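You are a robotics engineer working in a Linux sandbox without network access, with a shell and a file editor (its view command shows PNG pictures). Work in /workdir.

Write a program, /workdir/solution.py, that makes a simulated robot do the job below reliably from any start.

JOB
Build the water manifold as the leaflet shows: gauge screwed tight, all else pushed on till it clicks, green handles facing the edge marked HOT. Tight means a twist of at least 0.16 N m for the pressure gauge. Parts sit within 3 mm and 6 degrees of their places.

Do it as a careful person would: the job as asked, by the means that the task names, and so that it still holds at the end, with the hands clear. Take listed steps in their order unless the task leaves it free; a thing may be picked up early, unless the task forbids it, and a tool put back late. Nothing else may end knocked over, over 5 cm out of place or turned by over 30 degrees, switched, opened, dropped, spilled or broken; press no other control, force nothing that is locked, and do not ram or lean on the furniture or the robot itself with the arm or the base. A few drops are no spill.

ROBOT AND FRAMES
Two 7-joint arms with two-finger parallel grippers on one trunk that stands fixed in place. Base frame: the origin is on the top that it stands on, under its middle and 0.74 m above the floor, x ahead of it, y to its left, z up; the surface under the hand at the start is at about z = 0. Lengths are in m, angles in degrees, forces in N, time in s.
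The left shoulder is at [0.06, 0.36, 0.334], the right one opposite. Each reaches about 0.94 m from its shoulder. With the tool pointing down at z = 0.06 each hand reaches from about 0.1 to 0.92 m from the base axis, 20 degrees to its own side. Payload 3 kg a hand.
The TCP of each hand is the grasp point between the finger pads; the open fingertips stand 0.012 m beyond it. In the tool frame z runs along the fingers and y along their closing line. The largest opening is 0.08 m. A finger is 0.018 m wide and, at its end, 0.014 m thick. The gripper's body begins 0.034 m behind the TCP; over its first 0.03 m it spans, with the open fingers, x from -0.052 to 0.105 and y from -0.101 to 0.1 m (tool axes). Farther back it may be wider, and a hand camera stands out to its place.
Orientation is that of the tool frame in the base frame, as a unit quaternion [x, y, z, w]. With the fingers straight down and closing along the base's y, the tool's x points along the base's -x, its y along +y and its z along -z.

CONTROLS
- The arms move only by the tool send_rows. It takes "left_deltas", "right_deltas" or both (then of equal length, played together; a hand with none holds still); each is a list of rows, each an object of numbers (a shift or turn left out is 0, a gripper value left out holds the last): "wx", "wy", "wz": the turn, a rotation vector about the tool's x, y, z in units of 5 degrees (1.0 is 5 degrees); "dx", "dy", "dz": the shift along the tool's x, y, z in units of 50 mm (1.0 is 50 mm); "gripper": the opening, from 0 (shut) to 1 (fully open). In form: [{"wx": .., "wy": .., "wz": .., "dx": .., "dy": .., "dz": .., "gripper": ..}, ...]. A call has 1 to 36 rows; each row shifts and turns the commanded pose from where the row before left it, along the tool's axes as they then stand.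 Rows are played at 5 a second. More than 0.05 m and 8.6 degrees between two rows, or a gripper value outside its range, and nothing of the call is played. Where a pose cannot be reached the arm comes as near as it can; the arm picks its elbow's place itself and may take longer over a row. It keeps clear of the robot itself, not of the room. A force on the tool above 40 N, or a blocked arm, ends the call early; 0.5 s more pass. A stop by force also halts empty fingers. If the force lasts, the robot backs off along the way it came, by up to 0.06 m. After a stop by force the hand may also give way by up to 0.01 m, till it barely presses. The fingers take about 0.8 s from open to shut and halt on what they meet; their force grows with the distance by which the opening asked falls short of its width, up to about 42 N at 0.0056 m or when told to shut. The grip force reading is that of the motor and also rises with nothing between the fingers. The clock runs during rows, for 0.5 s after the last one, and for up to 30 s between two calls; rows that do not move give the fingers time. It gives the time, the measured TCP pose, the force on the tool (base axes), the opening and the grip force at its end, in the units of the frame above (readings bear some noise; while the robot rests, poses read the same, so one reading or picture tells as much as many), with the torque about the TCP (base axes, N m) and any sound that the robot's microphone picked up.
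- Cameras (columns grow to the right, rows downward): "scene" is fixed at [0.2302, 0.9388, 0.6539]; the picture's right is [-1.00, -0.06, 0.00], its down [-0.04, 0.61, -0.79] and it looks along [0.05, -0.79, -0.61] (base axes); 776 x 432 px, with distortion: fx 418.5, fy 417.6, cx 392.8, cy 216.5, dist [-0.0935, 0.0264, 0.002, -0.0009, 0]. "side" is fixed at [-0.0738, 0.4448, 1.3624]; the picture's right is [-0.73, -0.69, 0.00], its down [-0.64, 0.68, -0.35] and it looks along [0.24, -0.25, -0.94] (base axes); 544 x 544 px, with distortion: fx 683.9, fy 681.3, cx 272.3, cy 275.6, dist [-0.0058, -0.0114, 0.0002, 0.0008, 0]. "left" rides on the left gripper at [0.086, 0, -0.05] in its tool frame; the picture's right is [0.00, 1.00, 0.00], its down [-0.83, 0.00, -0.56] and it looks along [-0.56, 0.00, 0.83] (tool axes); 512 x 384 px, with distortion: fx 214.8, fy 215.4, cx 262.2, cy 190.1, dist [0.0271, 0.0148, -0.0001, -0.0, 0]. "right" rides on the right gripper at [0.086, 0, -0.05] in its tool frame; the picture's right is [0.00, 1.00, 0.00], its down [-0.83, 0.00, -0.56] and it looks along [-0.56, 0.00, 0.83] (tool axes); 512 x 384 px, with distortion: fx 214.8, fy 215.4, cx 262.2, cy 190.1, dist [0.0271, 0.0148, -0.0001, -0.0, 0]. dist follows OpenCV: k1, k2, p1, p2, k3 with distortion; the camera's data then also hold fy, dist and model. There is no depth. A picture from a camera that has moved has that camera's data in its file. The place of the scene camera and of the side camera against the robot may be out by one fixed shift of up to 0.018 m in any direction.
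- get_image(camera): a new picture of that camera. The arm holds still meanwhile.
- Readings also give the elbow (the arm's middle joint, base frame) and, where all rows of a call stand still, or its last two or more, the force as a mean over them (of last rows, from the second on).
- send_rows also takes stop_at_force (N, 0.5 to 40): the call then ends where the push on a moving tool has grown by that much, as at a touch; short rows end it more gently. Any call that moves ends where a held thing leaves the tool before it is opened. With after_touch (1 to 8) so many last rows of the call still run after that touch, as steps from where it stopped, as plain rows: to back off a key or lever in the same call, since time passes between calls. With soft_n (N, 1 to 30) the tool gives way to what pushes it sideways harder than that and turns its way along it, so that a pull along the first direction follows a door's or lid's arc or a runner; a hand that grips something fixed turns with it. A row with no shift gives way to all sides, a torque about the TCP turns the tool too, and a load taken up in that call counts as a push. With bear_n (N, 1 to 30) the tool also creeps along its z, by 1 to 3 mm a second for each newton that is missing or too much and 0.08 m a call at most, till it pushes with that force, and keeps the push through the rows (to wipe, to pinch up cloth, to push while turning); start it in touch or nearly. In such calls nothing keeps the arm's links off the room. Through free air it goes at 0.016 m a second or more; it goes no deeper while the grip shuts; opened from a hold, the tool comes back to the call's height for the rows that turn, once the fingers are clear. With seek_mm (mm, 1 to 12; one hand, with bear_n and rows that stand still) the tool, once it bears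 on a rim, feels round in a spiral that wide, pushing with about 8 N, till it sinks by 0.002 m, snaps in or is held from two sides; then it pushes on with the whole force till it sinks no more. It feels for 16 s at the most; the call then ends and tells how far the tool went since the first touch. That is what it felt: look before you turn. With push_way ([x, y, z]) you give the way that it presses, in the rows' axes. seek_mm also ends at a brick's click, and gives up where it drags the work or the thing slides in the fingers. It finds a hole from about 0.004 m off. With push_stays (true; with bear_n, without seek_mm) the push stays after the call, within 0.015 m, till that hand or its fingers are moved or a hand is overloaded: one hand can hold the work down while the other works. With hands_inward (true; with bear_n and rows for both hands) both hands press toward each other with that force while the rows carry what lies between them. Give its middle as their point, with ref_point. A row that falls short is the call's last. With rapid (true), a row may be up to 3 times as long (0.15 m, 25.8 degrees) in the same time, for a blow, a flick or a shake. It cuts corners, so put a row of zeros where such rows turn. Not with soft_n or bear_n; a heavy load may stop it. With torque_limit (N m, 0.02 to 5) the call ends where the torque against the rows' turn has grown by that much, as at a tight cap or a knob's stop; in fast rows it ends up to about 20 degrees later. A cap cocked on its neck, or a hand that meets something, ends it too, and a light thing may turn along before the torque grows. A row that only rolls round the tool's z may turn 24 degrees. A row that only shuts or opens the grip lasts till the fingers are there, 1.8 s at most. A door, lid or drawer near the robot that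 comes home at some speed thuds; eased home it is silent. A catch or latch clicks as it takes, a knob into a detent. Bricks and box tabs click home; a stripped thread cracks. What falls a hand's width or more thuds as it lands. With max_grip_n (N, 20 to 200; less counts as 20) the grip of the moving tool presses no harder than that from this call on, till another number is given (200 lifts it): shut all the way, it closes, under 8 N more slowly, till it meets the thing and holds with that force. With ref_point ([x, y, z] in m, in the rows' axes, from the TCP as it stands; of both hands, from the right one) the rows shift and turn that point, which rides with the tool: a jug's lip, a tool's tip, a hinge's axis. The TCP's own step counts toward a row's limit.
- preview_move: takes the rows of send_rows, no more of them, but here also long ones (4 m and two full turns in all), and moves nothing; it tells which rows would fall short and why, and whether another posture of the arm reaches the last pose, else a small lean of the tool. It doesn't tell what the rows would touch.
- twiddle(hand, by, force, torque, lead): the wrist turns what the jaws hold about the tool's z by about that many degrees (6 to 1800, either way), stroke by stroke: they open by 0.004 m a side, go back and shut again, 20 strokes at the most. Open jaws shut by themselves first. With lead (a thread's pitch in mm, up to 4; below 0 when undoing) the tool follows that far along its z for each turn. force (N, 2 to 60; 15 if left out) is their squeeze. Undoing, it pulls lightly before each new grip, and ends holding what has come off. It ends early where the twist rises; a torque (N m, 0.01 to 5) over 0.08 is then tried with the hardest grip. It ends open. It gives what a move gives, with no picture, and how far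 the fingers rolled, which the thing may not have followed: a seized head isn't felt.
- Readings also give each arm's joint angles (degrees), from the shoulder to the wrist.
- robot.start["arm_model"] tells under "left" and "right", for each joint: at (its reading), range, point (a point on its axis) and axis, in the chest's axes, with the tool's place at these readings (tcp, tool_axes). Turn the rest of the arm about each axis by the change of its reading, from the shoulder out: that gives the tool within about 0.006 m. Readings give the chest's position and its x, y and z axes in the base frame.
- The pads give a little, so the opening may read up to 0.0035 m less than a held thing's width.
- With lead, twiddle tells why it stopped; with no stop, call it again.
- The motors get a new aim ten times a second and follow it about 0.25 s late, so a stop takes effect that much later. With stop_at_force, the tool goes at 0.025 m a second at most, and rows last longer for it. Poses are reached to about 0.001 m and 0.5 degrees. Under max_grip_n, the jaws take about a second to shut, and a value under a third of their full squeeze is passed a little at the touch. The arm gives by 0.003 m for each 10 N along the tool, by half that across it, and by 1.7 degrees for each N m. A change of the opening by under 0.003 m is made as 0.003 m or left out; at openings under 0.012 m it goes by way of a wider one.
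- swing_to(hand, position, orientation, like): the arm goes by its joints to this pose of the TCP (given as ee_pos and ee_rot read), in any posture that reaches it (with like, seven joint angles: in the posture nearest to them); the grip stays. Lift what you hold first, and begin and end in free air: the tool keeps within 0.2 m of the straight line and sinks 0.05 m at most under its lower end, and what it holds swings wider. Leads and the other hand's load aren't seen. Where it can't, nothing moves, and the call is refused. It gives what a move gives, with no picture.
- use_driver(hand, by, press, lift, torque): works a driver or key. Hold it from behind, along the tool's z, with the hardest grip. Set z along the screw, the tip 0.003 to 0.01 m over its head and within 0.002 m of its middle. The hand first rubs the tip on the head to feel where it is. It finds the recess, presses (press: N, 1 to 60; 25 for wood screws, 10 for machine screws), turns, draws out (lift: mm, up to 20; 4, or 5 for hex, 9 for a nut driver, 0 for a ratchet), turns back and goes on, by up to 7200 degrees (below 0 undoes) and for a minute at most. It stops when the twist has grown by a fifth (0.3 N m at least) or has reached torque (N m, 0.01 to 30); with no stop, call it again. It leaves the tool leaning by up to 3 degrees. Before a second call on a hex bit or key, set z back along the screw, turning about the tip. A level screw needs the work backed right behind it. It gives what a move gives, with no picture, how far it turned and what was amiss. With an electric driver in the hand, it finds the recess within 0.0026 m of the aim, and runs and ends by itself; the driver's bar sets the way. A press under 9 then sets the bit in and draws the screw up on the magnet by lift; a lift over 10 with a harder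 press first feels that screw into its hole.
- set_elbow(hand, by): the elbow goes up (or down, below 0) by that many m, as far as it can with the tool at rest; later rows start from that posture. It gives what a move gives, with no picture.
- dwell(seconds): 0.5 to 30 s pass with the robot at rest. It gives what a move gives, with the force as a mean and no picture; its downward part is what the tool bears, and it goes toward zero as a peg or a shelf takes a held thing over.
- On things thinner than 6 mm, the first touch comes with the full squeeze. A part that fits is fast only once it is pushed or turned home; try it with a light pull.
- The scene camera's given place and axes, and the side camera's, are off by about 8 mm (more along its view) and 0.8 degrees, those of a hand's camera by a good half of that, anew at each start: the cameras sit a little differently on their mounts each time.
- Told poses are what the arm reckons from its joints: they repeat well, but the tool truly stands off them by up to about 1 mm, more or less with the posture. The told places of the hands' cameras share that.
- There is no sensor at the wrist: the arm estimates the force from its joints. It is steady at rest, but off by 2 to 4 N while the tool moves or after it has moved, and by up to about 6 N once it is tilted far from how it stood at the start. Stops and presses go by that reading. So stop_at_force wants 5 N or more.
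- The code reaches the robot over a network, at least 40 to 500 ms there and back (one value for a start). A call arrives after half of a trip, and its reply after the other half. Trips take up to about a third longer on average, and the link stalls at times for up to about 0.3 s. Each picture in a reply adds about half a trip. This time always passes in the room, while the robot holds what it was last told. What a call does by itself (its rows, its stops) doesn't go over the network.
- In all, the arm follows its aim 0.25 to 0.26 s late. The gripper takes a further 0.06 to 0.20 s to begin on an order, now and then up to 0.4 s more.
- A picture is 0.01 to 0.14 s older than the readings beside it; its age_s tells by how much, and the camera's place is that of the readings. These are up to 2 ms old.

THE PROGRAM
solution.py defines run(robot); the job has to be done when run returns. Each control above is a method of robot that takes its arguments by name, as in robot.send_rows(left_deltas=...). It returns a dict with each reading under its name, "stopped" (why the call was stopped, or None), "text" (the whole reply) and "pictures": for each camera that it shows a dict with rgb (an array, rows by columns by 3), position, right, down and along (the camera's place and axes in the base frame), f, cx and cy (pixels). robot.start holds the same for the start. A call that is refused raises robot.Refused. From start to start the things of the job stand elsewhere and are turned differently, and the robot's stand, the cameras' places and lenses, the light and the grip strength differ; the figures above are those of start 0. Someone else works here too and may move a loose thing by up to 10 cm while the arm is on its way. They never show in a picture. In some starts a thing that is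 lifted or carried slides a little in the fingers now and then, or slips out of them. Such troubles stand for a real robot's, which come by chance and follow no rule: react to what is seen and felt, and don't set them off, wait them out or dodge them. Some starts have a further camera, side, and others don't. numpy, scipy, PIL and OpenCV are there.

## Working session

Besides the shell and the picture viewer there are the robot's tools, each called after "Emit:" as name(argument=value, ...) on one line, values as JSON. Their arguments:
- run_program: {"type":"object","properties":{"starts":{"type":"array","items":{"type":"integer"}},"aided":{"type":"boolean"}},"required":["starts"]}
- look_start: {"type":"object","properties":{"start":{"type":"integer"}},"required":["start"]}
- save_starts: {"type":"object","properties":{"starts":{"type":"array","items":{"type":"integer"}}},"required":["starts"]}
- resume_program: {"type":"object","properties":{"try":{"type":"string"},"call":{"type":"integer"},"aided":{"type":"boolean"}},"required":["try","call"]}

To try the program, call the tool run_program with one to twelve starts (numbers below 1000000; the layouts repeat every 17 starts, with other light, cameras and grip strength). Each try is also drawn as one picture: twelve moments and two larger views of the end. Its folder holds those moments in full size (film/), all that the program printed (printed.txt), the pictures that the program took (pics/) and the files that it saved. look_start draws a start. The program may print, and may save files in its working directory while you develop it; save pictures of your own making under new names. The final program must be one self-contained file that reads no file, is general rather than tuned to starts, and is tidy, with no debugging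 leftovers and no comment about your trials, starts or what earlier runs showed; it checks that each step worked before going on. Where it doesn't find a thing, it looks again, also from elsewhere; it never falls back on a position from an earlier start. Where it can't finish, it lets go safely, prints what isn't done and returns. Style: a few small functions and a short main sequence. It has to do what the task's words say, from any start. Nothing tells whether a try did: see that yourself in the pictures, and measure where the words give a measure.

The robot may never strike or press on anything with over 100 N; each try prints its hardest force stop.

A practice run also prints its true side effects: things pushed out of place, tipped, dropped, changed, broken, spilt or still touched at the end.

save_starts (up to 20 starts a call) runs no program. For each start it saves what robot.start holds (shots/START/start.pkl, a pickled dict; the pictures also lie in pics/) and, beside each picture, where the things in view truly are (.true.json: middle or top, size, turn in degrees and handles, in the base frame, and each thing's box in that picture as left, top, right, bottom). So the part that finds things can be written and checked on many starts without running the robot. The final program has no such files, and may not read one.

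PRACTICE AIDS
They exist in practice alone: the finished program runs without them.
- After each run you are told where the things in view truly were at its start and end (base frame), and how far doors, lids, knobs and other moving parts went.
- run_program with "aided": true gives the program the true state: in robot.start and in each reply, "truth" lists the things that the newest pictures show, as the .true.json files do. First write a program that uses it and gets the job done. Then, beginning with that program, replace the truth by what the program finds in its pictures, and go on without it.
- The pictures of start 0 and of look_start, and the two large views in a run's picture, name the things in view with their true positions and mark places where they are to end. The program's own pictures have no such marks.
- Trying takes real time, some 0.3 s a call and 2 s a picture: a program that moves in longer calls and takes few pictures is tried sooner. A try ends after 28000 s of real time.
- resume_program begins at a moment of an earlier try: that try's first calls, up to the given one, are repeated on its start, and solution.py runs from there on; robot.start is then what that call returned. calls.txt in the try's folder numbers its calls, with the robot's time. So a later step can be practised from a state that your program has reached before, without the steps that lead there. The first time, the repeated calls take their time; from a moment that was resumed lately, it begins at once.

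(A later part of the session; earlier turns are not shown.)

```bash
cd /workdir && cat src/70_work.py src/90_log.py; cat mk.sh lg.sh tplan.py fake.py dry.py ih.py dev.py; ls; ls runs 2>/dev/null | tail -30
```

```text
# ---------------------------------------------------------------- handling the parts

GENTLE = 12  # N: moves near things end at this force
PUSH = 30  # N: what a push fit is pressed with
TIGHT, THREAD_LEAD = 0.28, 1.4  # N m and mm a turn
STILL = [{"dx": 0.0}] * 3


def ease_to(arm, frame):
    if arm.line(frame, stop_at_force=GENTLE)["stopped"]:
        raise Trouble("the %s hand met something" % arm.hand)


def pick(move):
    """Takes a standing part, going by one more look from above it."""
    arm, part, kind, bench = move.arm, move.part, move.part.kind, move.arm.bench
    arm.set_opening(open_for(kind))
    arm.travel(move.grasp.joints)
    picture = arm.look()
    frame, score = refine(kind, part.frame, [picture], part.frame, [.002, .002, 0, 0, 0, 5 * bool(kind.handle)])
    note("hover", kind.name, score, part.foot, frame[:3, 3], frame=frame)
    if score < 0.2:
        bench.loose.remove(part)
        raise Trouble("the %s is no longer there" % kind.name)
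    tool = frame @ np.linalg.inv(part.frame) @ move.grasp.tool
    part.frame = frame
    arm.line(shifted(tool, lift(kind) * UP))
    ease_to(arm, tool)
    arm.set_opening(0)
    if abs(arm.opening - 2 * kind.body[0]) > 0.004:
        arm.set_opening(open_for(kind))
        raise Trouble("the fingers missed the %s" % kind.name)
    bench.loose.remove(part)
    hold = np.linalg.inv(arm.tool) @ part.frame
    hold[1, 3] = 0
    arm.load = Part(kind, hold)
    measure_load(arm)
    ease_to(arm, shifted(arm.aim, lift(kind) * UP))
    measure_load(arm)


def measure_load(arm):
    """Looks how the part sits in the fingers."""
    kind, hold = arm.load.kind, arm.load.frame
    pivot = arm.tool @ pose(np.zeros(3), np.transpose([np.cross([0, 1, 0], hold[:3, 2]), [0, 1, 0], hold[:3, 2]]))
    frame, score = refine(kind, arm.tool @ hold, [arm.look()], pivot, [.002, .0007, .002, 0, 3, 4 * bool(kind.handle)])
    if arm.opening < kind.body[0]:
        arm.load = None
        raise Trouble("the %s slipped out" % kind.name)
    change = np.linalg.inv(pivot) @ frame @ np.linalg.inv(arm.tool @ hold) @ pivot
    note("load", score, change[:3, 3] * 1e3, Rot.from_matrix(change[:3, :3]).as_rotvec(degrees=True), frame=frame, held=(pivot, arm.tool @ hold, kind))


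def bring(arm, place):
    """Carries the load to just above its place; gives the tool's frame with the part home."""
    station = seat(arm, place, arm.load.frame)
    if station is None:
        raise Trouble("no room for the hand at the %s" % place)
    arm.travel(station.joints)
    measure_load(arm)
    ease_to(arm, shifted(station.tool, (place.depth + 0.004) * UP))
    return station.tool


def feel_in(arm, force):
    return arm.send(STILL, bear_n=force, seek_mm=4, push_way=(arm.tool[:3, :3].T @ -UP).tolist())


def clicked(reply):
    return "snap" in reply["text"] or "click" in reply["text"]


def push_on(arm, place):
    home = bring(arm, place)
    reply = arm.line(shifted(home, (place.depth - 0.009) * UP), step=0.002, stop_at_force=8)
    if arm.tool[2, 3] - home[2, 3] > place.depth - 0.005:
        reply = feel_in(arm, PUSH)
    if not clicked(reply):
        along = arm.tool[:3, 2]
        give = 0.00015 * 38 * (along * (along @ -UP) - UP)
        reply = arm.line(shifted(arm.tool, (home[2, 3] - 0.002 - arm.tool[2, 3]) * UP + give), step=0.002, stop_at_force=35)
    note("pushed", clicked(reply), (arm.tool[:3, 3] - home[:3, 3]) * 1e3)
    arm.line(shifted(arm.tool, 0.003 * UP))


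def screw_in(arm, place):
    home = bring(arm, place)
    arm.line(home, step=0.003, stop_at_force=6)
    feel_in(arm, 8)
    for _ in range(4):
        if arm.read(arm.robot.twiddle(hand=arm.hand, by=720, lead=THREAD_LEAD, torque=TIGHT))["stopped"]:
            break
    note("screwed", (arm.tool[:3, 3] - home[:3, 3]) * 1e3)


def fit(move):
    arm, place, bench = move.arm, move.place, move.arm.bench
    pick(move)
    (screw_in if place.kind is GAUGE else push_on)(arm, place)
    arm.set_opening(max(arm.opening, open_for(place.kind)))
    arm.load = None
    bench.fitted.append(Part(place.kind, place.frame(arm.board)))
    arm.line(shifted(arm.tool, (place.depth + HOVER) * UP))
    note("fitted", place, *refine(place.kind, place.frame(arm.board), [arm.look()], place.frame(arm.board), [0, 0, .003, 0, 0, 4 * bool(place.kind.handle)])[1:])


def run(robot):
    bench = Bench(robot)
    bench.survey()
    note("stock", [(p.kind.name[:3], *(p.foot[:2] * 1e3).round().astype(int).tolist()) for p in bench.loose])
    setbacks = 0
    for places in bench.steps:
        while places:
            move = plan(bench, [part for part in bench.loose if part.kind is places[0].kind], places)
            if move is None:
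                note("NO PLAN", places.pop(0))
                continue
            note("move", move.arm.hand, move.place)
            try:
                fit(move)
                places.remove(move.place)
            except Trouble as trouble:
                note("TROUBLE", trouble)
                setbacks += 1
                if move.arm.opening < 0.005:
                    move.arm.load = None
                    places.remove(move.place)
                    move.arm.set_opening(OPEN)
                    for _ in range(2):
                        move.arm.look()
                        move.arm.line(shifted(move.arm.tool, 0.04 * UP))
                    for yaw in (0, 90, -90):
                        move.arm.look_at(move.part.foot, 0.18, [(yaw, 30), (yaw, 15)])
                    note("DROP", [t for t in TRUTH if t.get("tilt", 0) > 3])
                    continue
                if setbacks > 3 or move.arm.load:
                    return
                move.arm.line(shifted(move.arm.tool, 0.06 * UP))
                bench.take_stock([p for arm in bench.arms.values() for p in bench.look_round(arm)])
                note("stock", [(p.kind.name[:3], *(p.foot[:2] * 1e3).round().astype(int).tolist()) for p in bench.loose])
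    for arm in bench.arms.values():
        arm.travel(PARKED[arm.hand])


# ---- development only
import time, traceback, pickle
np.set_printoptions(suppress=True, linewidth=220, precision=3)
LOG = open("log.txt", "w"); TRUTH = []; PICS = [0]; SAVE = []
def note(*a, frame=None, held=None):
    a = [round(float(x), 3) if isinstance(x, (float, np.floating)) else x for x in a]
    if held is not None and TRUTH:
        pivot, fr, kind = held
        mid = placed(fr, [.0055 * bool(kind.handle), 0, kind.length / 2])
        t = min(TRUTH, key=lambda t: np.linalg.norm(np.array(t["centre"]) - mid))
        d = (np.array(t["centre"]) - mid) @ pivot[:3, :3] * 1e3
        if np.linalg.norm(d) < 30: a += ["TRUE", d.round(1), round((t["yaw"] - np.degrees(np.arctan2(fr[1, 0], fr[0, 0])) - 90 + 180) % 360 - 180) if kind.handle else "", "tilt", t.get("tilt")]
    elif frame is not None and TRUTH:
        t = min(TRUTH, key=lambda t: np.linalg.norm(np.array(t["centre"]) - frame[:3, 3] - .02 * frame[:3, 2]))
        a += ["| est", (frame[:3, 3] * 1e3).round(1), round(np.degrees(np.arctan2(frame[1, 0], frame[0, 0])) + 90, 1), "true", t["name"][-8:], (np.array(t["centre"]) * 1e3).round(1), t.get("yaw")]
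    print("##", *a, file=LOG, flush=True)
class Logged:
    def __init__(s, r): s.r = r; s.start = r.start; s.Refused = r.Refused; s.n = 0
    def __getattr__(s, name):
        def call(**k):
            s.n += 1
            try: rep = getattr(s.r, name)(**k)
            except s.r.Refused as e:
                print(s.n, name, "REFUSED", e, file=LOG, flush=True); raise
            if rep.get("truth"): TRUTH[:] = rep["truth"]; SAVE.append((s.n, name, rep["truth"])); pickle.dump(SAVE, open("truth.pkl", "wb"))
            if name == "get_image":
                PICS[0] += 1; print(s.n, "pic", PICS[0], k["camera"], file=LOG, flush=True); return rep
            h = k.get("hand") or ("left" if "left_deltas" in k else "right")
            ex = [l.replace("the force on the tool changed by as much as was asked", "FORCE").split("; the commanded")[0][:200] for l in rep["text"].split("\n") if not l.startswith(("left", "right", "chest", "time_s", "stops so far"))]
            o = {a: b for a, b in k.items() if a not in ("hand", "position", "orientation", "like", "push_way") and "deltas" not in a}
            g = [r["gripper"] for r in k.get(h + "_deltas", []) if "gripper" in r]
            if name != "swing_to" or rep["stopped"]:
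                print(s.n, name[:4], h[0], o or "", "g%.2f" % g[-1] if g else "", "t%.0f" % rep["time_s"], (np.array(rep[h + "_ee_pos"]) * 1e3).round(1), "F", np.array(rep[h + "_force"]).round(1), "w", rep[h + "_width"], rep[h + "_grip_force"], ex or "", file=LOG, flush=True)
            elif ex: print(s.n, "swing", ex, file=LOG, flush=True)
            return rep
        return call
_run = run
def run(robot):
    t = time.process_time()
    try: _run(Logged(robot))
    except BaseException:
        traceback.print_exc(file=LOG); print("CRASH", traceback.format_exc()[-300:])
    print("cpu", round(time.process_time() - t), file=LOG, flush=True)
#!/bin/bash
# usage: mk.sh file...   (concatenate into solution.py)
cat "$@" > /workdir/solution.py
#!/bin/bash
# compact log view: lg.sh run [pattern]
grep -v " pic " runs/$1/log.txt | sed -e "s/'the \(left\|right\) tool went since the first touch//" -e 's/stopped in row [0-9]* (\(left\|right\) hand)://' -e "s/'stop_at_force'/saf/" -e 's/  */ /g' -e "s/'stops so far[^']*'//" | grep -E "${2:-.}" | cut -c1-${3:-200}
from dev import *
import fake,sys
def world(s):
    r=fake.Fake(s,globals());b=Bench(r);b.unseen=[]
    for a in b.arms.values():a.board=level(A([.315,.19,0]));a.read(r.put(a.hand,PARKED[a.hand]))
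    R=turn(UP,0)@turn([0,1,0],30);L=pickle.load(open('leaf.pkl','rb'))
    b.fixtures=[Box(*L[s]) if s in L else Box(A([.5,.2,0])+R@[.06,0,.155],R,(.064,.17,.155))]+board_solids(b.board)
    for t in r.start['truth']:
        k=next(k for k in KINDS if all(w in t['name'] for w in k.name.split()));R=turn(UP,t['yaw']-90)
        b.loose.append(Part(k,pose(A(t['centre'])*[1,1,0]-.0055*R[:,0]*(k is VALVE),R)))
    b.loose.append(Part(GAUGE,level(A([.37,-.195,.008]))))
    if b.missing(STOP):b.loose.append(Part(STOP,level(A([.42,.45,0]))))
    b.fixtures+=[Box(p.foot*[1,1,0],np.eye(3),(.028,.028,.02)) for p in b.loose if p.kind not in(VALVE,STOP)]
    return b
def att(T):
    R=T[:3,:3];return round(np.degrees(np.arctan2(-R[0,1],R[1,1]))),round(np.degrees(np.arcsin(R[2,0])))
if __name__=='__main__':
  for s in map(int,sys.argv[1:]):
    b=world(s);o=[];t=time.time()
    for places in b.steps:
        while places:
            parts=[p for p in b.loose if p.kind is places[0].kind];m=plan(b,parts,places)
            if m is None:
                o.append(f'FAIL {places[0]} {[(p.foot[:2]*1e3).round().tolist() for p in parts]}');b.loose.remove(parts[0]);pl=places.pop(0)
            else:
                st=seat(m.arm,m.place,np.linalg.inv(m.grasp.tool)@m.part.frame);pl=m.place
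                o.append(f'{m.arm.hand[0]}{pl.bar[0]}{pl.number}{att(m.grasp.tool)}>{att(st.tool)[0]}'.replace(' ','')+(f'[{m.grasp.cost:.1f},{st.cost:.1f}]' if max(m.grasp.cost,st.cost)>2 else ''));b.loose.remove(m.part);places.remove(pl)
            b.fitted.append(Part(pl.kind,pl.frame(b.board)))
    print(s,round(time.time()-t),' '.join(o))
import pickle,json,numpy as np
class Fake:
    """kinematics-only stand-in"""
    class Refused(Exception):pass
    def __init__(s,n,G):
        s.G=G;s.start=pickle.load(open(f'/workdir/shots/{n}/start.pkl','rb'))
        tr={}
        import glob
        for f in glob.glob(f'/workdir/shots/{n}/**/*.true.json',recursive=True):
            d=json.load(open(f));d=d if isinstance(d,list) else d.get('things',d)
            for t in d:
                c=t.get('centre') or t.get('middle');tr[tuple(np.round(c,3))]=dict(t,centre=c)
        s.start['truth']=list(tr.values());s.r=dict(s.start);s.r['stopped']=None;s.r['text']='';s.calls=0
    def put(s,h,j):
        f=s.G['link_frames'](h,j)[0,7];s.r=dict(s.r);s.calls+=1
        s.r[h+'_joint angles']=list(j);s.r[h+'_ee_pos']=f[:3,3].tolist();s.r[h+'_ee_rot']=s.G['Rot'].from_matrix(f[:3,:3]).as_quat().tolist();s.r['time_s']+=1.5;return s.r
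    def swing_to(s,hand,position,orientation,like):return s.put(hand,np.array(like))
    def get_image(s,camera):return {}
    def twiddle(s,**k):return s.r
    def send_rows(s,**k):
        G=s.G
        for h in('left','right'):
            if h+'_deltas' in k:
                j=np.array(s.r[h+'_joint angles']);f=G['link_frames'](h,j)[0,7];p,R=f[:3,3].copy(),f[:3,:3]
                for r in k[h+'_deltas']:
                    p=p+R@np.array([r.get(a,0) for a in('dx','dy','dz')])*.05;R=R@G['Rot'].from_rotvec(np.array([r.get(a,0) for a in('wx','wy','wz')])*5,degrees=True).as_matrix()
                    if 'gripper' in r:s.r=dict(s.r);s.r[h+'_width']=max(r['gripper']*.08,.026)
                    J=G['postures'](h,p,R);d=np.nan_to_num(np.abs(J-j).sum(1),nan=1e9);j=J[d.argmin()]
                s.put(h,j)
        return s.r
import sys,fake
G={};exec(compile(open('solution.py').read(),'solution.py','exec'),G);G['run'](fake.Fake(int(sys.argv[1]),G))
"""collect in-hand pictures with true poses from aided runs"""
from dev import *
import re,os
def load(run):
    d='runs/'+run;arms,P=load_run(d)
    if not os.path.exists(d+'/cal.pkl'):
        b=level(A([.315,.19,0]));cal={}
        for h in HANDS:
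            ps=[p for p in P[:17] if p.arm.hand==h][:7 if h=='right' else 4];cal[h]=(calibrate(arms[h],ps,b,.002),arms[h].mount_error.copy())
        pickle.dump(cal,open(d+'/cal.pkl','wb'))
    for h,(b,e) in pickle.load(open(d+'/cal.pkl','rb')).items():arms[h].mount_error=e;arms[h].board=b
    T={n:t for n,name,t in pickle.load(open(d+'/truth.pkl','rb'))}
    w={'left':.08,'right':.08};mv='';last=None
    for l in open(d+'/log.txt'):
        if l.startswith('## move'):mv=l[8:].strip()
        m=re.match(r'(\d+) (send|twid|swin) ([lr]) .* w (\S+) ',l)
        if m:w['left' if m[3]=='l' else 'right']=float(m[4])
        m=re.match(r'(\d+) pic (\d+) (\w+)',l)
        if m:
            last=P[int(m[2])-1];last.opening=w[m[3]];last.truth=T.get(int(m[1]),[]);last.move=mv;last.what=''
        m=re.match(r'## (load|hover|fitted)',l)
        if m:last.what=m[1]
    return arms,P
if __name__=='__main__':
    ims=[]
    for run in('017_start36','017_start12'):
        arms,P=load(run);L=[p for p in P if p.what=='load' and 'stub' in p.move]
        for p in L[-3:]+L[1:3]:
            ims.append(cv2.resize(cv2.imread(p.name)[150:380,200:320],None,fx=2.6,fy=2.6,interpolation=cv2.INTER_CUBIC))
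    show(ims,5)
def kind_of(p):return next(k for k in KINDS if k.name in p.move)
def true_frame(p,ref=None):
    k=kind_of(p);tcp=p.tool[:3,3]
    if k is GAUGE:return level(tcp-k.grip_at*UP),0
    ts=[t for t in p.truth if all(w in t['name'] for w in k.name.split()) and np.linalg.norm(A(t['centre'])[:2]-tcp[:2])<.015]
    if not ts:return None,0
    t=ts[0];R=turn(UP,t['yaw']-90);c=A(t['centre'])-.0055*R[:,0]*(k is VALVE)-k.length/2*UP
    return pose(c,R),t.get('tilt',0)
def model_overlay(p,k,F,half=62,sc=5):
    eye=((p.camera[:3,3]-F[:3,3])@F[:3,:3])[None];pt,inw,col,seen=k.edges(eye)
    return overlay(p,[],placed(F,[0,0,k.length*.62]),half,sc,dots=[(placed(F,pt[0][seen[0]]),(255,255,0))])
import glob
exec(''.join(open(f).read() for f in sorted(glob.glob('/workdir/src/[0-8]*.py'))))
np.set_printoptions(suppress=True,linewidth=200,precision=3)
A=np.array
import json,types,pickle,time
MOUNT=None
def load_run(d,skip0=True):
    global MOUNT
    st=pickle.load(open('/workdir/shots/0/start.pkl','rb'));p=st['pictures']['right']
    MOUNT=pose([.0864,0,-.0505],np.transpose([[0,1,0],[-.827,0,-.562],[-.562,0,.827]]))
    arms={h:types.SimpleNamespace(hand=h,mount_error=np.zeros(6),opening=.08,tool=None) for h in HANDS};P=[]
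    for f in sorted(glob.glob(d+'/pics/*t.png')):
        if skip0 and '/000_' in f:continue
        j=json.load(open(f[:-4]+'.json'));j['rgb']=cv2.imread(f)[:,:,::-1];a=arms[f[:-4].split('_')[-1]]
        a.tool=pose(j['position'],np.transpose([j['right'],j['down'],j['along']]))@np.linalg.inv(MOUNT)
        P.append(Picture(j,a));P[-1].name=f
    return arms,P
def show(ims,cols,name='a',sc=1):
    ims=[np.dstack([i]*3)*255 if i.ndim==2 else (i[...,::-1]*118 if i.dtype!=np.uint8 else i) for i in ims]
    h=max(i.shape[0] for i in ims)+1;w=max(i.shape[1] for i in ims)+1;M=np.zeros((h*((len(ims)+cols-1)//cols),w*cols,3),'u1')
    for k,i in enumerate(ims):r,c=divmod(k,cols);M[r*h:r*h+i.shape[0],c*w:c*w+i.shape[1]]=i.clip(0,255)
    cv2.imwrite(f'/workdir/v/{name}.png',cv2.resize(M,None,fx=sc,fy=sc,interpolation=cv2.INTER_AREA if sc<1 else cv2.INTER_NEAREST))
def truth(s):
    import fake;return fake.Fake(s%17,globals()).start['truth']
def overlay(p,lines,centre,half=60,sc=4,dots=()):
    c=p.project(centre).round().astype(int);M=np.float32([[sc,0,-(c[0]-half)*sc],[0,sc,-(c[1]-half)*sc]])
    im=cv2.warpAffine((p.rgb[...,::-1]*118).clip(0,255).astype('u1'),M,(2*half*sc,2*half*sc),flags=cv2.INTER_CUBIC)
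    for l in lines:
        u=(p.project(l)-c+half)*sc
        if np.abs(u).max()<9000:cv2.polylines(im,[(u*16).astype(np.int32)],False,(255,255,0),1,cv2.LINE_AA,4)
    for d,col in dots:
        for u in ((p.project(d)-c+half)*sc).reshape(-1,2):cv2.circle(im,tuple(int(x) for x in u.clip(-99,9999)),1,col,-1)
    return im
def circ(F,z,r):
    t=np.linspace(0,2*np.pi,50);return placed(F,np.c_[r*np.cos(t),r*np.sin(t),z+0*t])
E11=np.r_[A([9.06,.81,8.54])/1e3,np.radians([.21,-.02,.3])]
ba.py
bf.py
cal.pkl
dev.py
dry.py
dump.py
fake.py
geo.py
ih.py
ih2.py
inhand.pkl
kin.py
kin2.py
kinpart.py
leaf.pkl
lg.sh
log.txt
mk.sh
mont.py
ov.py
p1.py
p2.py
p3.py
p4.py
p5.py
p5lib.py
p6.py
p7.py
p8.py
pics
plib.py
runs
shots
slides.py
solution.py
src
start0
t.py
t2.py
tplan.py
v
x1.py
005_start11
006_start11
007_start11
008_start11
009_start11
010_start11
011_start11
012_start11
013_start17
013_start18
013_start19
013_start20
013_start21
013_start22
013_start23
013_start24
013_start27
013_start32
014_start1
015_start2
015_start3
015_start4
015_start6
016_start6
017_start12
017_start35
017_start36
017_start7
017_start8
017_start9
```

```bash
cd /workdir && ls runs/017_start35 runs/017_start35/film | head -40; ./lg.sh 017_start35 . 190 | head -120
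```

```text
runs/017_start35:
cal.pkl
calls.txt
film
film.png
log.txt
pics
printed.txt
solution.py
truth.pkl

runs/017_start35/film:
00_0s.png
01_27s.png
02_47s.png
03_98s.png
04_162s.png
05_262s.png
06_312s.png
07_387s.png
08_482s.png
09_597s.png
10_701s.png
11_838s.png
## stock [('gau', 369, -196), ('val', 236, -54), ('val', 302, -60), ('val', 413, -113), ('val', 481, -51), ('val', 110, -106), ('val', 136, -24), ('arr', 235, -195), ('arr', 300, -195), ('bl
## move left gauge on cold port 6
42 send l g0.83 t86 [377. 559.9 191.4] F [-1.4 0.7 -0.8] w 0.066 0.1 
## hover gauge 0.377 [ 0.369 -0.196 0.008] [ 0.369 -0.196 0.008] | est [ 369.1 -195.6 8. ] 90.0 true arrestor [ 300. -195. 53.] -98.0
47 send l t94 [ 368.9 -195.9 100.9] F [0.8 1.1 1.1] w 0.066 0.0 
48 send l {saf: 12} t97 [ 369.3 -195.5 46.4] F [-0.4 -0.6 1. ] w 0.066 0.1 
49 send l g0.00 t98 [ 369.3 -195.5 46.4] F [-0.4 -0.6 1.1] w 0.049 35.4 
## load 0.362 [ 0.173 -0.588 -0.066] [-0. -0.919 -0. ]
51 send l {saf: 12} t102 [ 368.8 -195.3 100.4] F [ 0.4 -0.1 -0.3] w 0.049 36.0 
## load 0.479 [ 1.126 -0.544 0.409] [ 0. -1.27 -0. ]
## load 0.396 [ 0.5 -0.969 1.203] [ 0. -0.795 0. ]
57 send l {saf: 12} t110 [361.9 45.1 121.3] F [-0.7 -0.5 2.3] w 0.049 35.7 
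58 send l {saf: 6} t112 [362. 44.9 112. ] F [0. 1.4 2.1] w 0.049 36.0 [' FORCE']
59 send l {'bear_n': 8, 'seek_mm': 4} t117 [362. 44.9 112. ] F [0. 0.6 1.7] w 0.049 35.8 [: [0.0, 0.0, 0.0]', ' it sank and bears again, or is held from two sides']
60 twid l {'by': 720, 'lead': 1.4, 'torque': 0.28} t162 [362.5 44.8 109.9] F [ 0.4 -0.9 1.5] w 0.0741 0.0 ['fingers rolled: 720.0', 'strokes: 5']
61 twid l {'by': 720, 'lead': 1.4, 'torque': 0.28} t225 [362.4 44.4 107.3] F [-0.1 -0.1 -0.5] w 0.0738 0.1 ['fingers rolled: 673.0', 'strokes: 6', 'stopped: the twist at the wrist rose to th
## screwed [ 0.471 0.02 -0.1 ]
62 send l g0.92 t226 [362.4 44.3 107.3] F [-0.2 -0.1 -0.6] w 0.0738 0.1 
63 send l t227 [361.9 44.3 147.5] F [-0.4 0. 0.6] w 0.0738 0.1 
## fitted gauge on cold port 6 0.393
## move left end stop on cold port 5
65 send l g0.52 t230 [361.9 44.2 147.2] F [-0.4 0.1 0.1] w 0.0418 0.0 
## hover end stop 0.275 [0.469 0.38 0. ] [0.469 0.381 0. ] | est [469.4 381. 0. ] 90.0 true end stop [303. 458. 15.] -65.0
70 send l t238 [469.2 381.4 89.8] F [-1.4 -0.7 -0.4] w 0.0418 0.0 
71 send l {saf: 12} t241 [469.3 381.3 19.9] F [ 1. 0.6 -0.2] w 0.0418 0.0 
72 send l g0.00 t243 [469.2 381.4 19.6] F [ 0.9 0.7 -0.2] w 0.0262 35.6 
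## load 0.389 [ 1.29 -0.281 -1.039] [ 0. -0.892 0. ]
74 send l {saf: 12} t247 [468.9 381. 90.1] F [-1. 1.6 -2.1] w 0.0262 35.9 
## load 0.404 [ 1.266 -0.313 -1.608] [ 0. -2.313 0. ]
## load 0.352 [ 1.6 0.194 -1.606] [-0. -2.964 0. ]
79 send l {saf: 12} t254 [361.8 102.7 102.7] F [-0.3 0.3 -0.1] w 0.0262 36.1 
80 send l {saf: 8} t256 [362.1 102.7 89.4] F [ 0.5 -0.1 0.4] w 0.0262 36.0 
81 send l {saf: 35} t259 [362.5 101.9 72.6] F [-8.7 2.1 28.2] w 0.0258 35.7 ['heard: snap']
## pushed True [ 0.623 -0.694 -7.001]
82 send l t260 [362.5 102. 72.6] F [ 0. -1.1 -7.1] w 0.0258 35.9 
83 send l g0.52 t261 [362.6 101.9 72.6] F [-1.4 -0.3 0.8] w 0.0418 0.0 
84 send l t262 [361.7 101.8 120.4] F [0.1 0.3 0.2] w 0.0418 0.2 
## fitted end stop on cold port 5 0.156
## move right end stop on hot port 3
86 send r g0.52 t266 [ 481.2 -360. 428.4] F [-0.5 0.7 -1.2] w 0.0422 0.1 
## hover end stop 0.413 [0.303 0.457 0. ] [0.303 0.458 0. ] | est [302.8 457.9 0. ] 90.0 true end stop [303. 458. 15.] -65.0
96 send r t285 [302.6 457.8 89.8] F [ 0.6 -0.3 -0.5] w 0.0422 0.1 
97 send r {saf: 12} t288 [302.7 457.4 19.5] F [-0.2 -0.6 -0.1] w 0.0422 0.1 
98 send r g0.00 t289 [302.9 457.4 19.6] F [ 0.1 -0.2 0.5] w 0.0258 35.9 
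## load 0.125 [-0.369 -0.958 1.302] [0. 3.186 0. ] TRUE [-0.2 -0.8 -0. ] tilt 0
100 send r {saf: 12} t293 [302.1 457.4 89.6] F [ 0.3 0.1 -0.8] w 0.0258 36.2 
## load 0.31 [ 0.247 -0.722 -0.212] [0. 5.517 0. ] TRUE [-0.1 -0.1 -0. ] tilt 0
## load 0.329 [-2.264 -0.857 -0.587] [ 0. -5.502 -0. ] TRUE [-0.7 -0.1 0.2] tilt 0
108 send r {saf: 12} t307 [267.2 219.1 102.4] F [ 0.7 -0.3 1.5] w 0.0258 36.0 
109 send r {saf: 8} t309 [267.4 219.1 89.9] F [ 0.4 0.9 -0.4] w 0.0258 36.1 
110 send r {saf: 35} t312 [267.7 219.2 79.6] F [ 1.9 -10.9 30.1] w 0.0258 36.2 ['heard: snap']
## pushed True [0.751 0.353 0. ]
111 send r t313 [267.7 219.1 79.6] F [ 3.8 3.6 -5.2] w 0.0258 36.2 
112 send r g0.52 t314 [267.6 219.1 79.5] F [ 1.2 -0.5 1.4] w 0.0418 0.0 
113 send r t315 [267.5 218.8 127.9] F [ 1. -0.2 -0.5] w 0.0418 0.1 
## fitted end stop on hot port 3 0.32
## move left end stop on hot port 6
115 send l g0.52 t317 [290.4 734.6 365.4] F [ 0.4 0.2 -0.9] w 0.0418 0.1 
## hover end stop 0.285 [0.244 0.46 0. ] [0.244 0.46 0. ] | est [243.7 460.1 0. ] 90.0 true end stop [244. 461. 15.] -90.0
123 send l t330 [244.1 460. 89.6] F [-0.4 2.2 -1.2] w 0.0418 0.1 
124 send l {saf: 12} t334 [243.9 460.1 19.8] F [-1.8 1.6 -0.1] w 0.0418 0.1 
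125 send l g0.00 t336 [243.5 460.4 20. ] F [-1.3 1.8 0. ] w 0.0262 35.9 
## load 0.466 [-0.075 0.111 0.556] [-0. 1.744 -0. ] TRUE [ 1.2 -0. 0. ] tilt 0
127 send l {saf: 12} t339 [243.3 460. 89.9] F [-0.7 1.6 -2. ] w 0.0262 36.1 
## load 0.45 [0.47 0.069 0.314] [-0. 2.063 -0. ] TRUE [ 1.3 -0.4 0.1] tilt 0
129 swing_to REFUSED it found no way there; nothing moved
## REF left [-6.0, 11.0, 1.0, 158.0, 148.0, -24.0, -23.0] [-11.0, -15.0, 48.0, 159.0, 103.0, 3.0, 6.0] [0.0, -25.0, -0.0, 130.0, 0.0, 75.0, 0.0]
## load 0.507 [-1.335 -0.496 0.997] [-0. 1.83 -0. ] TRUE [ 0.5 -0.1 1. ] tilt 0
134 send l {saf: 12} t350 [266.5 45. 103.6] F [ 0.4 -0.4 0.9] w 0.0262 36.2 
135 send l {saf: 8} t352 [266.4 44.9 89.8] F [0.1 0.4 1.2] w 0.0262 35.9 
136 send l {saf: 35} t355 [266.6 45.1 79.5] F [-0.9 0.5 -0.3] w 0.0262 36.4 [' FORCE']
## pushed False [ 0.563 0.3 -0.5 ]
137 send l t356 [266.6 44.8 82.7] F [-0.9 0.4 -0.1] w 0.0262 35.8 
138 send l g0.52 t357 [266.7 44.8 82.7] F [-0.7 0.4 0.3] w 0.0422 0.1 
139 send l t358 [267.4 45.6 131.7] F [-1.1 0.8 -2.8] w 0.0422 0.0 
## fitted end stop on hot port 6 0.146
## move right valve on cold port 2
141 send r g0.52 t359 [ 481.4 -360.3 428.8] F [ 0.2 -0.6 -0.5] w 0.0418 0.0 
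## hover valve 0.303 [ 0.413 -0.113 0. ] [ 0.412 -0.114 0. ] | est [ 411.8 -113.8 0. ] -72.5 true ed valve [ 408. -115. 30.] -72.0
148 send r t371 [ 411.7 -113.9 118.3] F [0. 0.8 0. ] w 0.0418 0.1 
149 send r {saf: 12} t374 [ 411.3 -113.6 47.4] F [-0.6 -0.3 0.6] w 0.0418 0.0 
150 send r g0.00 t376 [ 411.4 -113.6 47.5] F [-0.4 -0.5 0.8] w 0.0258 36.2 
## load 0.39 [ 0.686 -0.252 -1.028] [0. 2.403 0.442] TRUE [ 1.5 -0.3 0. ] 0 tilt 0
152 send r {saf: 12} t380 [ 411.6 -114.1 118.4] F [-0.5 0.2 -1.9] w 0.0258 35.5 
## load 0.385 [ 0.483 0.248 -0.842] [-0. 1.115 1.002] TRUE [1.5 0.3 0.1] 0 tilt 0
## load 0.401 [ 0.602 0.055 -0.823] [0. 1.416 0.43 ] TRUE [1.1 0.1 0.2] 1 tilt 0
156 send r {saf: 12} t385 [362.1 277.2 130.5] F [-0.3 0. -0.8] w 0.0258 35.8 
157 send r {saf: 8} t387 [361.8 277.3 119.9] F [-1.1 -1.2 4.4] w 0.0258 35.8 
158 send r {saf: 35} t390 [363. 278. 110.9] F [ -5.6 -11.9 28.3] w 0.0258 35.9 
## pushed False [0.867 1.134 3.4 ]
159 send r t391 [362.5 277.7 111. ] F [-1.3 1.2 -4.9] w 0.0258 36.0 
160 send r g0.52 t393 [362.6 277.9 111.2] F [-0.1 0.4 -0.3] w 0.0418 0.0 
161 send r t394 [363.1 277.4 160.2] F [-0.3 -1.3 -0.5] w 0.0418 0.1 
## fitted valve on cold port 2 0.291
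## move right valve on cold port 4
163 send r g0.52 t396 [363.2 277.7 160.4] F [-0.7 -1.4 0. ] w 0.0418 0.1 
## hover valve 0.283 [ 0.481 -0.051 0. ] [ 0.48 -0.052 0. ] | est [480.3 -51.5 0. ] -61.3 true ed valve [477. -54. 30.] -62.0
166 send r t399 [480.1 -51. 117.7] F [-0.3 0.7 -0.7] w 0.0418 0.1 
167 send r {saf: 12} t402 [480.7 -51.4 48. ] F [1.2 0.8 0.2] w 0.0418 0.0 
168 send r g0.00 t404 [480.3 -51.7 47.8] F [0. 0.5 0.2] w 0.0258 35.8 
## load 0.377 [ 1.107 0.15 -1.161] [ 0. 2.536 -0.945] TRUE [ 0.5 -0. 0. ] -1 tilt 0
170 send r {saf: 12} t408 [480.5 -51.7 117.7] F [-0.6 0.7 -1.7] w 0.0258 36.0 
## load 0.392 [ 0.828 -0.014 -1.225] [-0. 1.763 -0.279] TRUE [0.3 0.1 0.1] -1 tilt 0
## load 0.411 [ 0.931 -0.063 -1.382] [ 0. 1.604 -0.757] TRUE [0.5 0.2 0.2] 0 tilt 0
175 send r {saf: 12} t417 [362.5 160.7 130.8] F [-0.6 0.9 -2.4] w 0.0258 35.8 
176 send r {saf: 8} t419 [362.2 160.9 119.8] F [-0.1 0.5 1.5] w 0.0258 35.9 [' FORCE']
177 send r {saf: 35} t423 [363.1 161.6 107.6] F [-5.9 -8.1 26.1] w 0.0258 36.3 ['heard: snap']
## pushed True [ 0.791 0.855 -0.2 ]
178 send r t424 [362.9 161.4 107.7] F [ 0. 2.9 -6.8] w 0.0258 36.1 
179 send r g0.52 t425 [363. 161.5 107.7] F [-0.9 0.1 -0.6] w 0.0418 0.1 
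180 send r t426 [363.4 161.1 156.1] F [-0.7 -1.7 -0.2] w 0.0418 0.1 
## fitted valve on cold port 4 0.292
## move left valve on cold port 3
182 send l g0.52 t429 [291.2 734.1 365.4] F [-1. 1. -0.7] w 0.0422 0.1 
## hover valve 0.357 [ 0.236 -0.054 0. ] [ 0.235 -0.054 0. ] | est [235.1 -54.1 0. ] 264.1 true ed valve [231. -53. 30.] -95.0
186 send l t436 [235.3 -54.4 117.8] F [-1.1 1.8 0.8] w 0.0422 0.0 
187 send l {saf: 12} t439 [235.6 -54.1 48. ] F [-0.3 0.3 1.2] w 0.0422 0.1 
188 send l g0.00 t441 [235.6 -54.1 47.7] F [-0.4 0. 1.5] w 0.0258 35.7 
## load 0.372 [ 0.682 -0.947 -1.401] [-0. -0.254 -0.082] TRUE [ 0.6 -0.3 0. ] 1 tilt 0
190 send l {saf: 12} t445 [235.3 -54.3 117.9] F [-0.6 0.2 -1.5] w 0.0258 36.4 
```

View /workdir/start0/pics/000_scene.png

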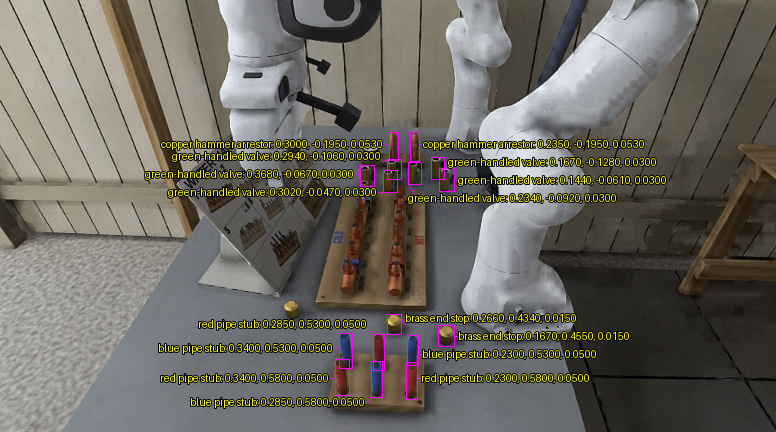

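View /workdir/start0/pics/000_side.png

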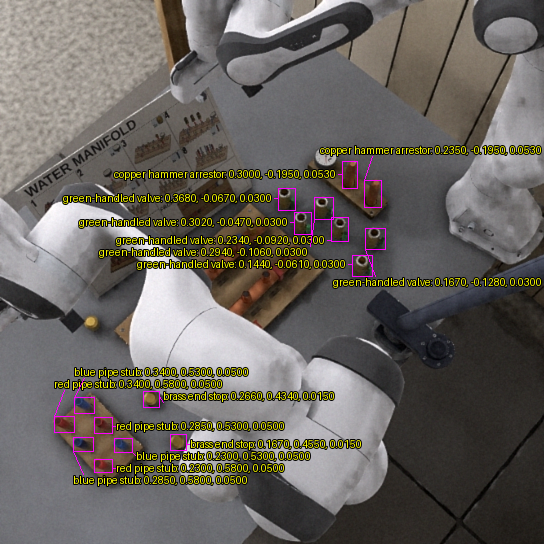

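```bash
cd /workdir && ./lg.sh 017_start35 . 170 | sed -n 175,260p; cat runs/017_start35/printed.txt | head; time python tplan.py 0 1 5 6 8 10 12 13 14 15 16
```

```text
## load 0.362 [ 1.151 -0.829 -1.497] [-0. 0.169 -0.402] TRUE [ 1.1 -0.6 0. ] 1 tilt 0
## load 0.359 [ 1.168 -0.973 -1.401] [-0. -0.322 0.317] TRUE [ 1.3 -0.2 -0.2] 1 tilt 0
260 send l {saf: 12} t561 [266.5 102.9 131.8] F [1.1 0.1 0.5] w 0.0258 36.1 
261 send l {saf: 8} t563 [266.1 103.1 120.2] F [-1.7 1.4 4.6] w 0.0258 35.8 
262 send l {saf: 35} t567 [267. 102.5 107.3] F [-1. -0.1 0.8] w 0.0258 35.7 ['heard: snap', ' FORCE']
## pushed True [ 0.971 -0.304 -1.3 ]
263 send l t568 [266.5 102.9 107.8] F [ 1.5 -1.5 -9.5] w 0.0258 35.8 
264 send l g0.52 t569 [266.5 102.8 107.8] F [-0.6 1. 0.5] w 0.0418 0.1 
265 send l t570 [266. 103.1 157.3] F [-0.1 2.6 -0.3] w 0.0418 0.0 
## fitted valve on hot port 5 0.329
## move left arrestor on cold port 1
267 send l g0.47 t573 [265.9 103.1 157. ] F [-0.1 2.7 0. ] w 0.0377 0.1 
## hover arrestor 0.41 [ 0.3 -0.195 0. ] [ 0.3 -0.196 0. ] | est [ 300.2 -195.8 0. ] 90.0 true arrestor [ 300. -195. 53.] -98.0
270 send l t577 [ 300.1 -195.7 142.2] F [-1.1 1.7 1.3] w 0.0377 0.1 
271 send l {saf: 12} t580 [ 300.3 -196. 87.5] F [-0.5 1.1 0.2] w 0.0377 0.0 
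272 send l g0.00 t581 [ 300.3 -195.9 87.3] F [-0.5 1.2 0.3] w 0.0214 35.7 
## load 0.345 [-0.702 -0.318 -0.49 ] [-0. -1.255 -0. ] TRUE [-0.2 1.1 -0. ] tilt 0
274 send l {saf: 12} t585 [ 300.9 -195.5 142.2] F [-1.3 0.1 -3.3] w 0.0214 36.8 
## load 0.377 [ 0.084 -0.435 -1.345] [-0. 2.113 -0. ] TRUE [-0.8 0.7 0.1] tilt 0
## load 0.328 [ 1.476 -0.565 -1.725] [-0. 0.461 -0. ] TRUE [-0.4 0.5 -0.1] tilt 0
279 send l {saf: 12} t592 [363.2 334.7 170.7] F [-0.8 1.4 -0.6] w 0.0214 35.9 
280 send l {saf: 8} t594 [363.2 334.4 157.4] F [-0.9 1.3 -1.4] w 0.0214 36.1 
281 send l {saf: 35} t597 [363.9 334.9 146.9] F [-1. 1.5 2.1] w 0.0214 35.7 ['heard: snap', ' FORCE']
## pushed True [ 1.078 0.306 -0.399]
282 send l t598 [363.8 334.8 147. ] F [ 8.9 0.9 -12.7] w 0.0214 36.0 
283 send l g0.47 t600 [364. 334.8 146.9] F [-1.1 1.1 1.6] w 0.0384 0.1 
284 send l t601 [362.3 334.5 195.5] F [0.2 1.3 0.4] w 0.0384 0.0 
## fitted arrestor on cold port 1 0.336
## move right arrestor on hot port 1
286 send r g0.47 t607 [ 481.4 -359.3 428.1] F [0. 0.1 0.3] w 0.0377 0.2 
## hover arrestor 0.428 [ 0.235 -0.195 0. ] [ 0.233 -0.196 0. ] | est [ 233.4 -195.7 0. ] 90.0 true arrestor [ 235. -195. 53.] -98.0
290 send r t614 [ 233.8 -194.9 142.8] F [ 1.4 -0.7 0.5] w 0.0377 0.1 
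291 send r {saf: 12} t616 [ 233.5 -195.9 86.8] F [ 1.6 -0.9 2.1] w 0.0377 0.1 
292 send r g0.00 t618 [ 233.7 -195.9 87. ] F [ 1.8 -1.3 2.1] w 0.0214 36.6 
## load 0.379 [-0.408 -0.281 0.991] [-0. 0.206 0. ] TRUE [1.8 0.4 0. ] tilt 0
294 send r {saf: 12} t621 [ 234.2 -195.8 142.2] F [ 0.4 -0.6 0. ] w 0.0214 36.3 
## load 0.351 [-0.172 -0.047 0.457] [-0. 0.67 0. ] TRUE [ 2.2 0.1 -0.2] tilt 0
## load 0.363 [ 0.434 -0.418 0.621] [0. 0.025 0. ] TRUE [1.9 0.1 0.2] tilt 0
300 send r {saf: 12} t630 [266.6 334.9 169.9] F [ 0.8 -0.6 -0.2] w 0.0214 36.3 
301 send r {saf: 8} t632 [266.7 334.7 157.3] F [-0.3 0.2 0.8] w 0.0214 36.0 
302 send r {saf: 35} t635 [265.7 334.6 147. ] F [ -1.6 -10.8 23.1] w 0.0214 36.1 ['heard: snap']
## pushed True [-0.962 -0.291 -0. ]
303 send r t636 [265.7 334.5 147. ] F [ 0.9 0.3 -7.7] w 0.0214 36.2 
304 send r g0.47 t638 [265.7 334.5 147. ] F [ 0.2 -0.3 1.1] w 0.0384 0.1 
305 send r t639 [265.7 335.1 195.8] F [ 1.5 -0.1 0. ] w 0.0384 0.1 
## fitted arrestor on hot port 1 0.353
## move left blue stub on cold port 2
307 send l g0.40 t642 [291.2 734.6 365.6] F [-0.5 1.2 0. ] w 0.0323 0.1 
## hover blue stub 0.311 [0.34 0.529 0. ] [0.34 0.529 0. ] | est [339.6 528.5 0. ] 90.0 true ipe stub [340. 530. 50.] -90.0
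312 send l t651 [340.2 529. 140. ] F [0.5 1.3 0.4] w 0.0323 0.0 
313 send l {saf: 12} t654 [340.2 528.6 85.2] F [-1.3 -0.2 2.1] w 0.0323 0.0 
314 send l g0.00 t655 [340.1 528.6 85.2] F [-1.3 -0.2 2.1] w 0.0153 35.8 
## load 0.344 [ 2.413 -0.717 0.07 ] [ 0. -5.841 -0. ] TRUE [ 2. 0.2 -0. ] tilt 0
316 send l {saf: 12} t658 [340. 528.5 140.7] F [ 0.8 0.8 -1.2] w 0.0153 36.2 
## load 0.389 [ 2.641 -0.272 -0.258] [ 0. -5.893 -0. ] TRUE [ 1.5 1. -0.5] tilt 0
## load 0.368 [ 2.98 -0.934 0.008] [-0. -8.161 -0. ] TRUE [ 1.3 0.4 -0.2] tilt 0
321 send l {saf: 12} t665 [362.9 276.5 209.2] F [-1.3 1.3 -0.7] w 0.0153 36.1 
322 send l {saf: 8} t667 [362.7 276.6 195.7] F [-0.5 0. 1.4] w 0.0153 36.1 
323 send l {saf: 35} t670 [363.9 276.1 185.1] F [ 2.5 1.6 -0.5] w 0.015 36.2 ['heard: snap, snap', ' FORCE']
## pushed True [ 0.989 -0.21 -1.1 ]
324 send l t671 [361.7 276.4 185.2] F [ 3. 0.8 -8.3] w 0.015 35.8 
325 send l g0.40 t673 [361.6 276.4 185.2] F [ 0.1 0.5 -0.1] w 0.032 0.0 
326 send l t674 [360.1 277.4 234.2] F [-1.4 1.4 -0.1] w 0.032 0.1 
## fitted blue stub on cold port 2 0.229
## move left blue stub on cold port 3
328 send l g0.40 t676 [360.2 277.3 234. ] F [-1.3 1.2 0.2] w 0.032 0.1 
## hover blue stub 0.295 [0.285 0.579 0. ] [0.285 0.579 0. ] | est [284.9 578.7 0. ] 90.0 true ipe stub [285. 580. 50.] -90.0
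332 send l t681 [285.1 578.3 140.2] F [-0.9 0.2 1.9] w 0.032 0.3 
333 send l {saf: 12} t684 [285.2 578.5 85.2] F [-1.4 0.1 0.2] w 0.032 0.1 
334 send l g0.00 t686 [285.2 578.4 85.2] F [-1.7 0. 0.3] w 0.0153 36.3 
## load 0.267 [ 1.056 -0.364 -1.123] [0. 0.621 0. ] TRUE [ 1.1 1.4 -0. ] tilt 0
336 send l {saf: 12} t689 [284.9 578.4 140.2] F [-1.9 1.3 1.7] w 0.0153 36.0 
## load 0.39 [2.497 0.047 0.508] [ 0. -7.947 -0. ] TRUE [ 0.5 0.5 -0. ] tilt 0
## load 0.361 [ 2.536 -0.721 0.467] [ 0. -8.009 -0. ] TRUE [1. 0.5 0.2] tilt 0
341 send l {saf: 12} t696 [362.4 218.5 209.4] F [-1.4 1.9 0.2] w 0.0153 36.2 
342 send l {saf: 8} t698 [362.7 218.3 196.6] F [-0.2 2.7 0.6] w 0.0153 35.6 
343 send l {saf: 35} t701 [364.7 217.7 185.4] F [-5.7 2.8 33.4] w 0.0153 35.8 ['heard: snap']
## pushed True [ 2.369 -0.903 -0.798]
344 send l t702 [364.2 218. 185.5] F [ 0.3 0.4 -7.6] w 0.015 35.9 
345 send l g0.40 t704 [364.3 217.9 185.5] F [-0.9 0.6 0.6] w 0.032 0.1 
346 send l t705 [364.6 218.1 235. ] F [-2.2 0.7 0. ] w 0.032 0.1 
## fitted blue stub on cold port 3 0.214
## move left blue stub on cold port 4
348 send l g0.40 t708 [364.6 218.2 234.6] F [-2. 0.8 0.1] w 0.032 0.0 
## hover blue stub 0.351 [0.23 0.53 0. ] [0.23 0.529 0. ] | est [230.1 528.6 0. ] 90.0 true ipe stub [230. 530. 50.] -90.0
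352 send l t713 [230.8 528.3 140.1] F [-1.2 0.8 2.1] w 0.032 0.1 
0 17 lc6(30,0)>-15 lc5(20,30)>50 lh6(120,-15)>1[2.3,1.5] FAIL end stop on hot port 3 [[167.0, 455.0]] lc2(12,15)>0 rc3(37,0)>20 lc4(-33,0)>-20 rh2(41,30)>20 rh4(60,30)>35 rh5(41,-15)>35 lc1(0,15)>-7 rh1(20,30)>13 lc2(50,15)>-10 lc3(50,15)>-10 lc4(50,30)>5 lh2(20,30)>-10 lh4(20,30)>-10 lh5(20,30)>-25
1 20 lc6(30,0)>-15 lc5(20,15)>50 rh3(-80,30)>15[2.9,0.7] lh6(130,-15)>10[2.7,1.5] rc2(28,0)>0 rc4(18,0)>0 lc3(-7,15)>-35 rh2(32,30)>0 rh4(40,0)>20 lh5(-40,15)>-35 lc1(0,15)>-7 rh1(20,30)>13 lc2(50,15)>-10 lc3(50,15)>-10 lc4(50,30)>5 lh2(20,30)>-10 lh4(20,30)>-10 lh5(20,30)>-25
5 17 lc6(30,0)>-15 lc5(20,30)>50 lh3(-100,30)>-10[2.6,1.4] FAIL end stop on hot port 6 [[166.0, 399.0]] rc2(-4,0)>0 lc3(-33,15)>-20 lc4(-32,15)>-20 rh2(-1,30)>0 rh4(29,0)>20 rh5(30,30)>35 lc1(0,15)>-7 rh1(20,30)>13 lc2(50,15)>-10 lc3(50,15)>-10 lc4(50,30)>5 lh2(20,30)>-10 lh4(20,30)>-10 lh5(20,30)>-25
6 15 lc6(30,0)>-15 lc5(20,15)>50 rh3(-50,42)>6[2.1,0.8] FAIL end stop on hot port 6 [[207.0, 459.0]] rc2(21,0)>0 rc3(40,0)>20 lc4(-47,15)>-20 rh2(48,15)>35 rh4(-19,30)>20 lh5(-45,-15)>-35[0.7,3.4] lc1(0,15)>-7 rh1(20,30)>13 lc2(50,15)>-10 lc3(50,15)>-10 lc4(50,30)>5 lh2(20,30)>-10 lh4(20,30)>-10 lh5(20,30)>-25
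8 16 lc6(30,0)>-15 lc5(20,15)>50 lh6(120,-15)>15[2.2,1.5] FAIL end stop on hot port 3 [[212.0, 462.0]] rc2(2,0)>0 rc4(24,0)>0 lc3(-18,15)>-20 rh2(19,30)>0 rh4(35,30)>0 rh5(24,30)>35 lc1(0,15)>-7 rh1(20,30)>13 lc2(50,15)>-10 lc3(50,15)>-10 lc4(50,30)>5 lh2(20,30)>-10 lh4(20,30)>-10 lh5(20,30)>-25
10 17 lc6(40,0)>-20 lc5(0,15)>45 lh3(-90,42)>-5[2.4,1.3] FAIL end stop on hot port 6 [[160.0, 440.0]] rc2(-22,0)>0 rc4(-7,0)>0 lc3(-33,15)>-20 rh2(18,15)>0 lh4(-29,15)>0 lh5(-56,15)>-20 lc1(0,15)>-7 rh1(20,30)>13 lc2(50,15)>-10 lc3(50,15)>-10 lc4(50,30)>5 lh2(20,30)>-10 lh4(20,30)>-10 lh5(20,30)>-25
12 17 lc6(30,0)>-15 lc5(20,30)>50 lh6(120,0)>-13[2.4,1.1] FAIL end stop on hot port 3 [[211.0, 472.0]] rc2(-32,0)>0 rc4(7,0)>0 lc3(-34,15)>-20 lh4(-36,30)>0 lh5(-41,15)>-35 lh2(-64,-15)>-35[0.3,3.6] lc1(0,15)>-7 rh1(20,30)>13 lc2(50,15)>-10 lc3(50,15)>-10 lc4(50,30)>5 lh2(20,30)>-10 lh4(20,30)>-10 lh5(20,30)>-25
13 15 lc6(30,0)>-15 lc5(20,30)>50 rh3(-60,42)>5 FAIL end stop on hot port 6 [[160.0, 459.0]] rc2(-9,0)>0 lc3(-51,15)>-20 lc4(-46,15)>-20 rh2(56,0)>35 lh4(1,30)>0 rh5(20,0)>35 lc1(0,15)>-7 rh1(20,30)>13 lc2(50,15)>-10 lc3(50,15)>-10 lc4(50,30)>5 lh2(20,30)>-10 lh4(20,30)>-10 lh5(20,30)>-25
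14 15 lc6(30,0)>-15 lc5(20,30)>50 lh6(120,-15)>17[2.2,1.5] FAIL end stop on hot port 3 [[145.0, 455.0]] rc2(-32,0)>0 rc4(27,0)>0 lc3(-29,15)>-20 rh2(18,15)>0 rh4(7,15)>0 rh5(20,30)>35 lc1(0,15)>-7 rh1(20,30)>13 lc2(50,15)>-10 lc3(50,15)>-10 lc4(50,30)>5 lh2(20,30)>-10 lh4(20,30)>-10 lh5(20,30)>-25
15 18 lc6(30,0)>-15 lc5(90,15)>45 lh3(10,30)>-14 FAIL end stop on hot port 6 [[170.0, 349.0]] rc2(-12,15)>0 lc3(-9,15)>-20 lc4(-15,30)>-20 rh2(-25,30)>-20 rh4(32,0)>20 lh5(-43,15)>-35 lc1(0,15)>-7 rh1(20,30)>13 lc2(50,15)>-10 lc3(50,15)>-10 lc4(50,30)>5 lh2(20,30)>-10 lh4(20,30)>-10 lh5(20,30)>-25
16 20 lc6(30,0)>-15 lc5(20,30)>50 lh6(120,0)>-12[2.4,1.1] FAIL end stop on hot port 3 [[169.0, 353.0]] rc2(17,0)>0 rc4(-4,0)>0 lc3(-44,15)>-20 rh2(-8,15)>0 lh4(-39,30)>-20 lh5(-26,15)>-20 lc1(0,15)>-7 rh1(20,30)>13 lc2(50,15)>-10 lc3(50,15)>-10 lc4(50,30)>5 lh2(20,30)>-10 lh4(20,30)>-10 lh5(20,30)>-25
real	3m8.152s
user	3m7.685s
sys	0m0.422s
```

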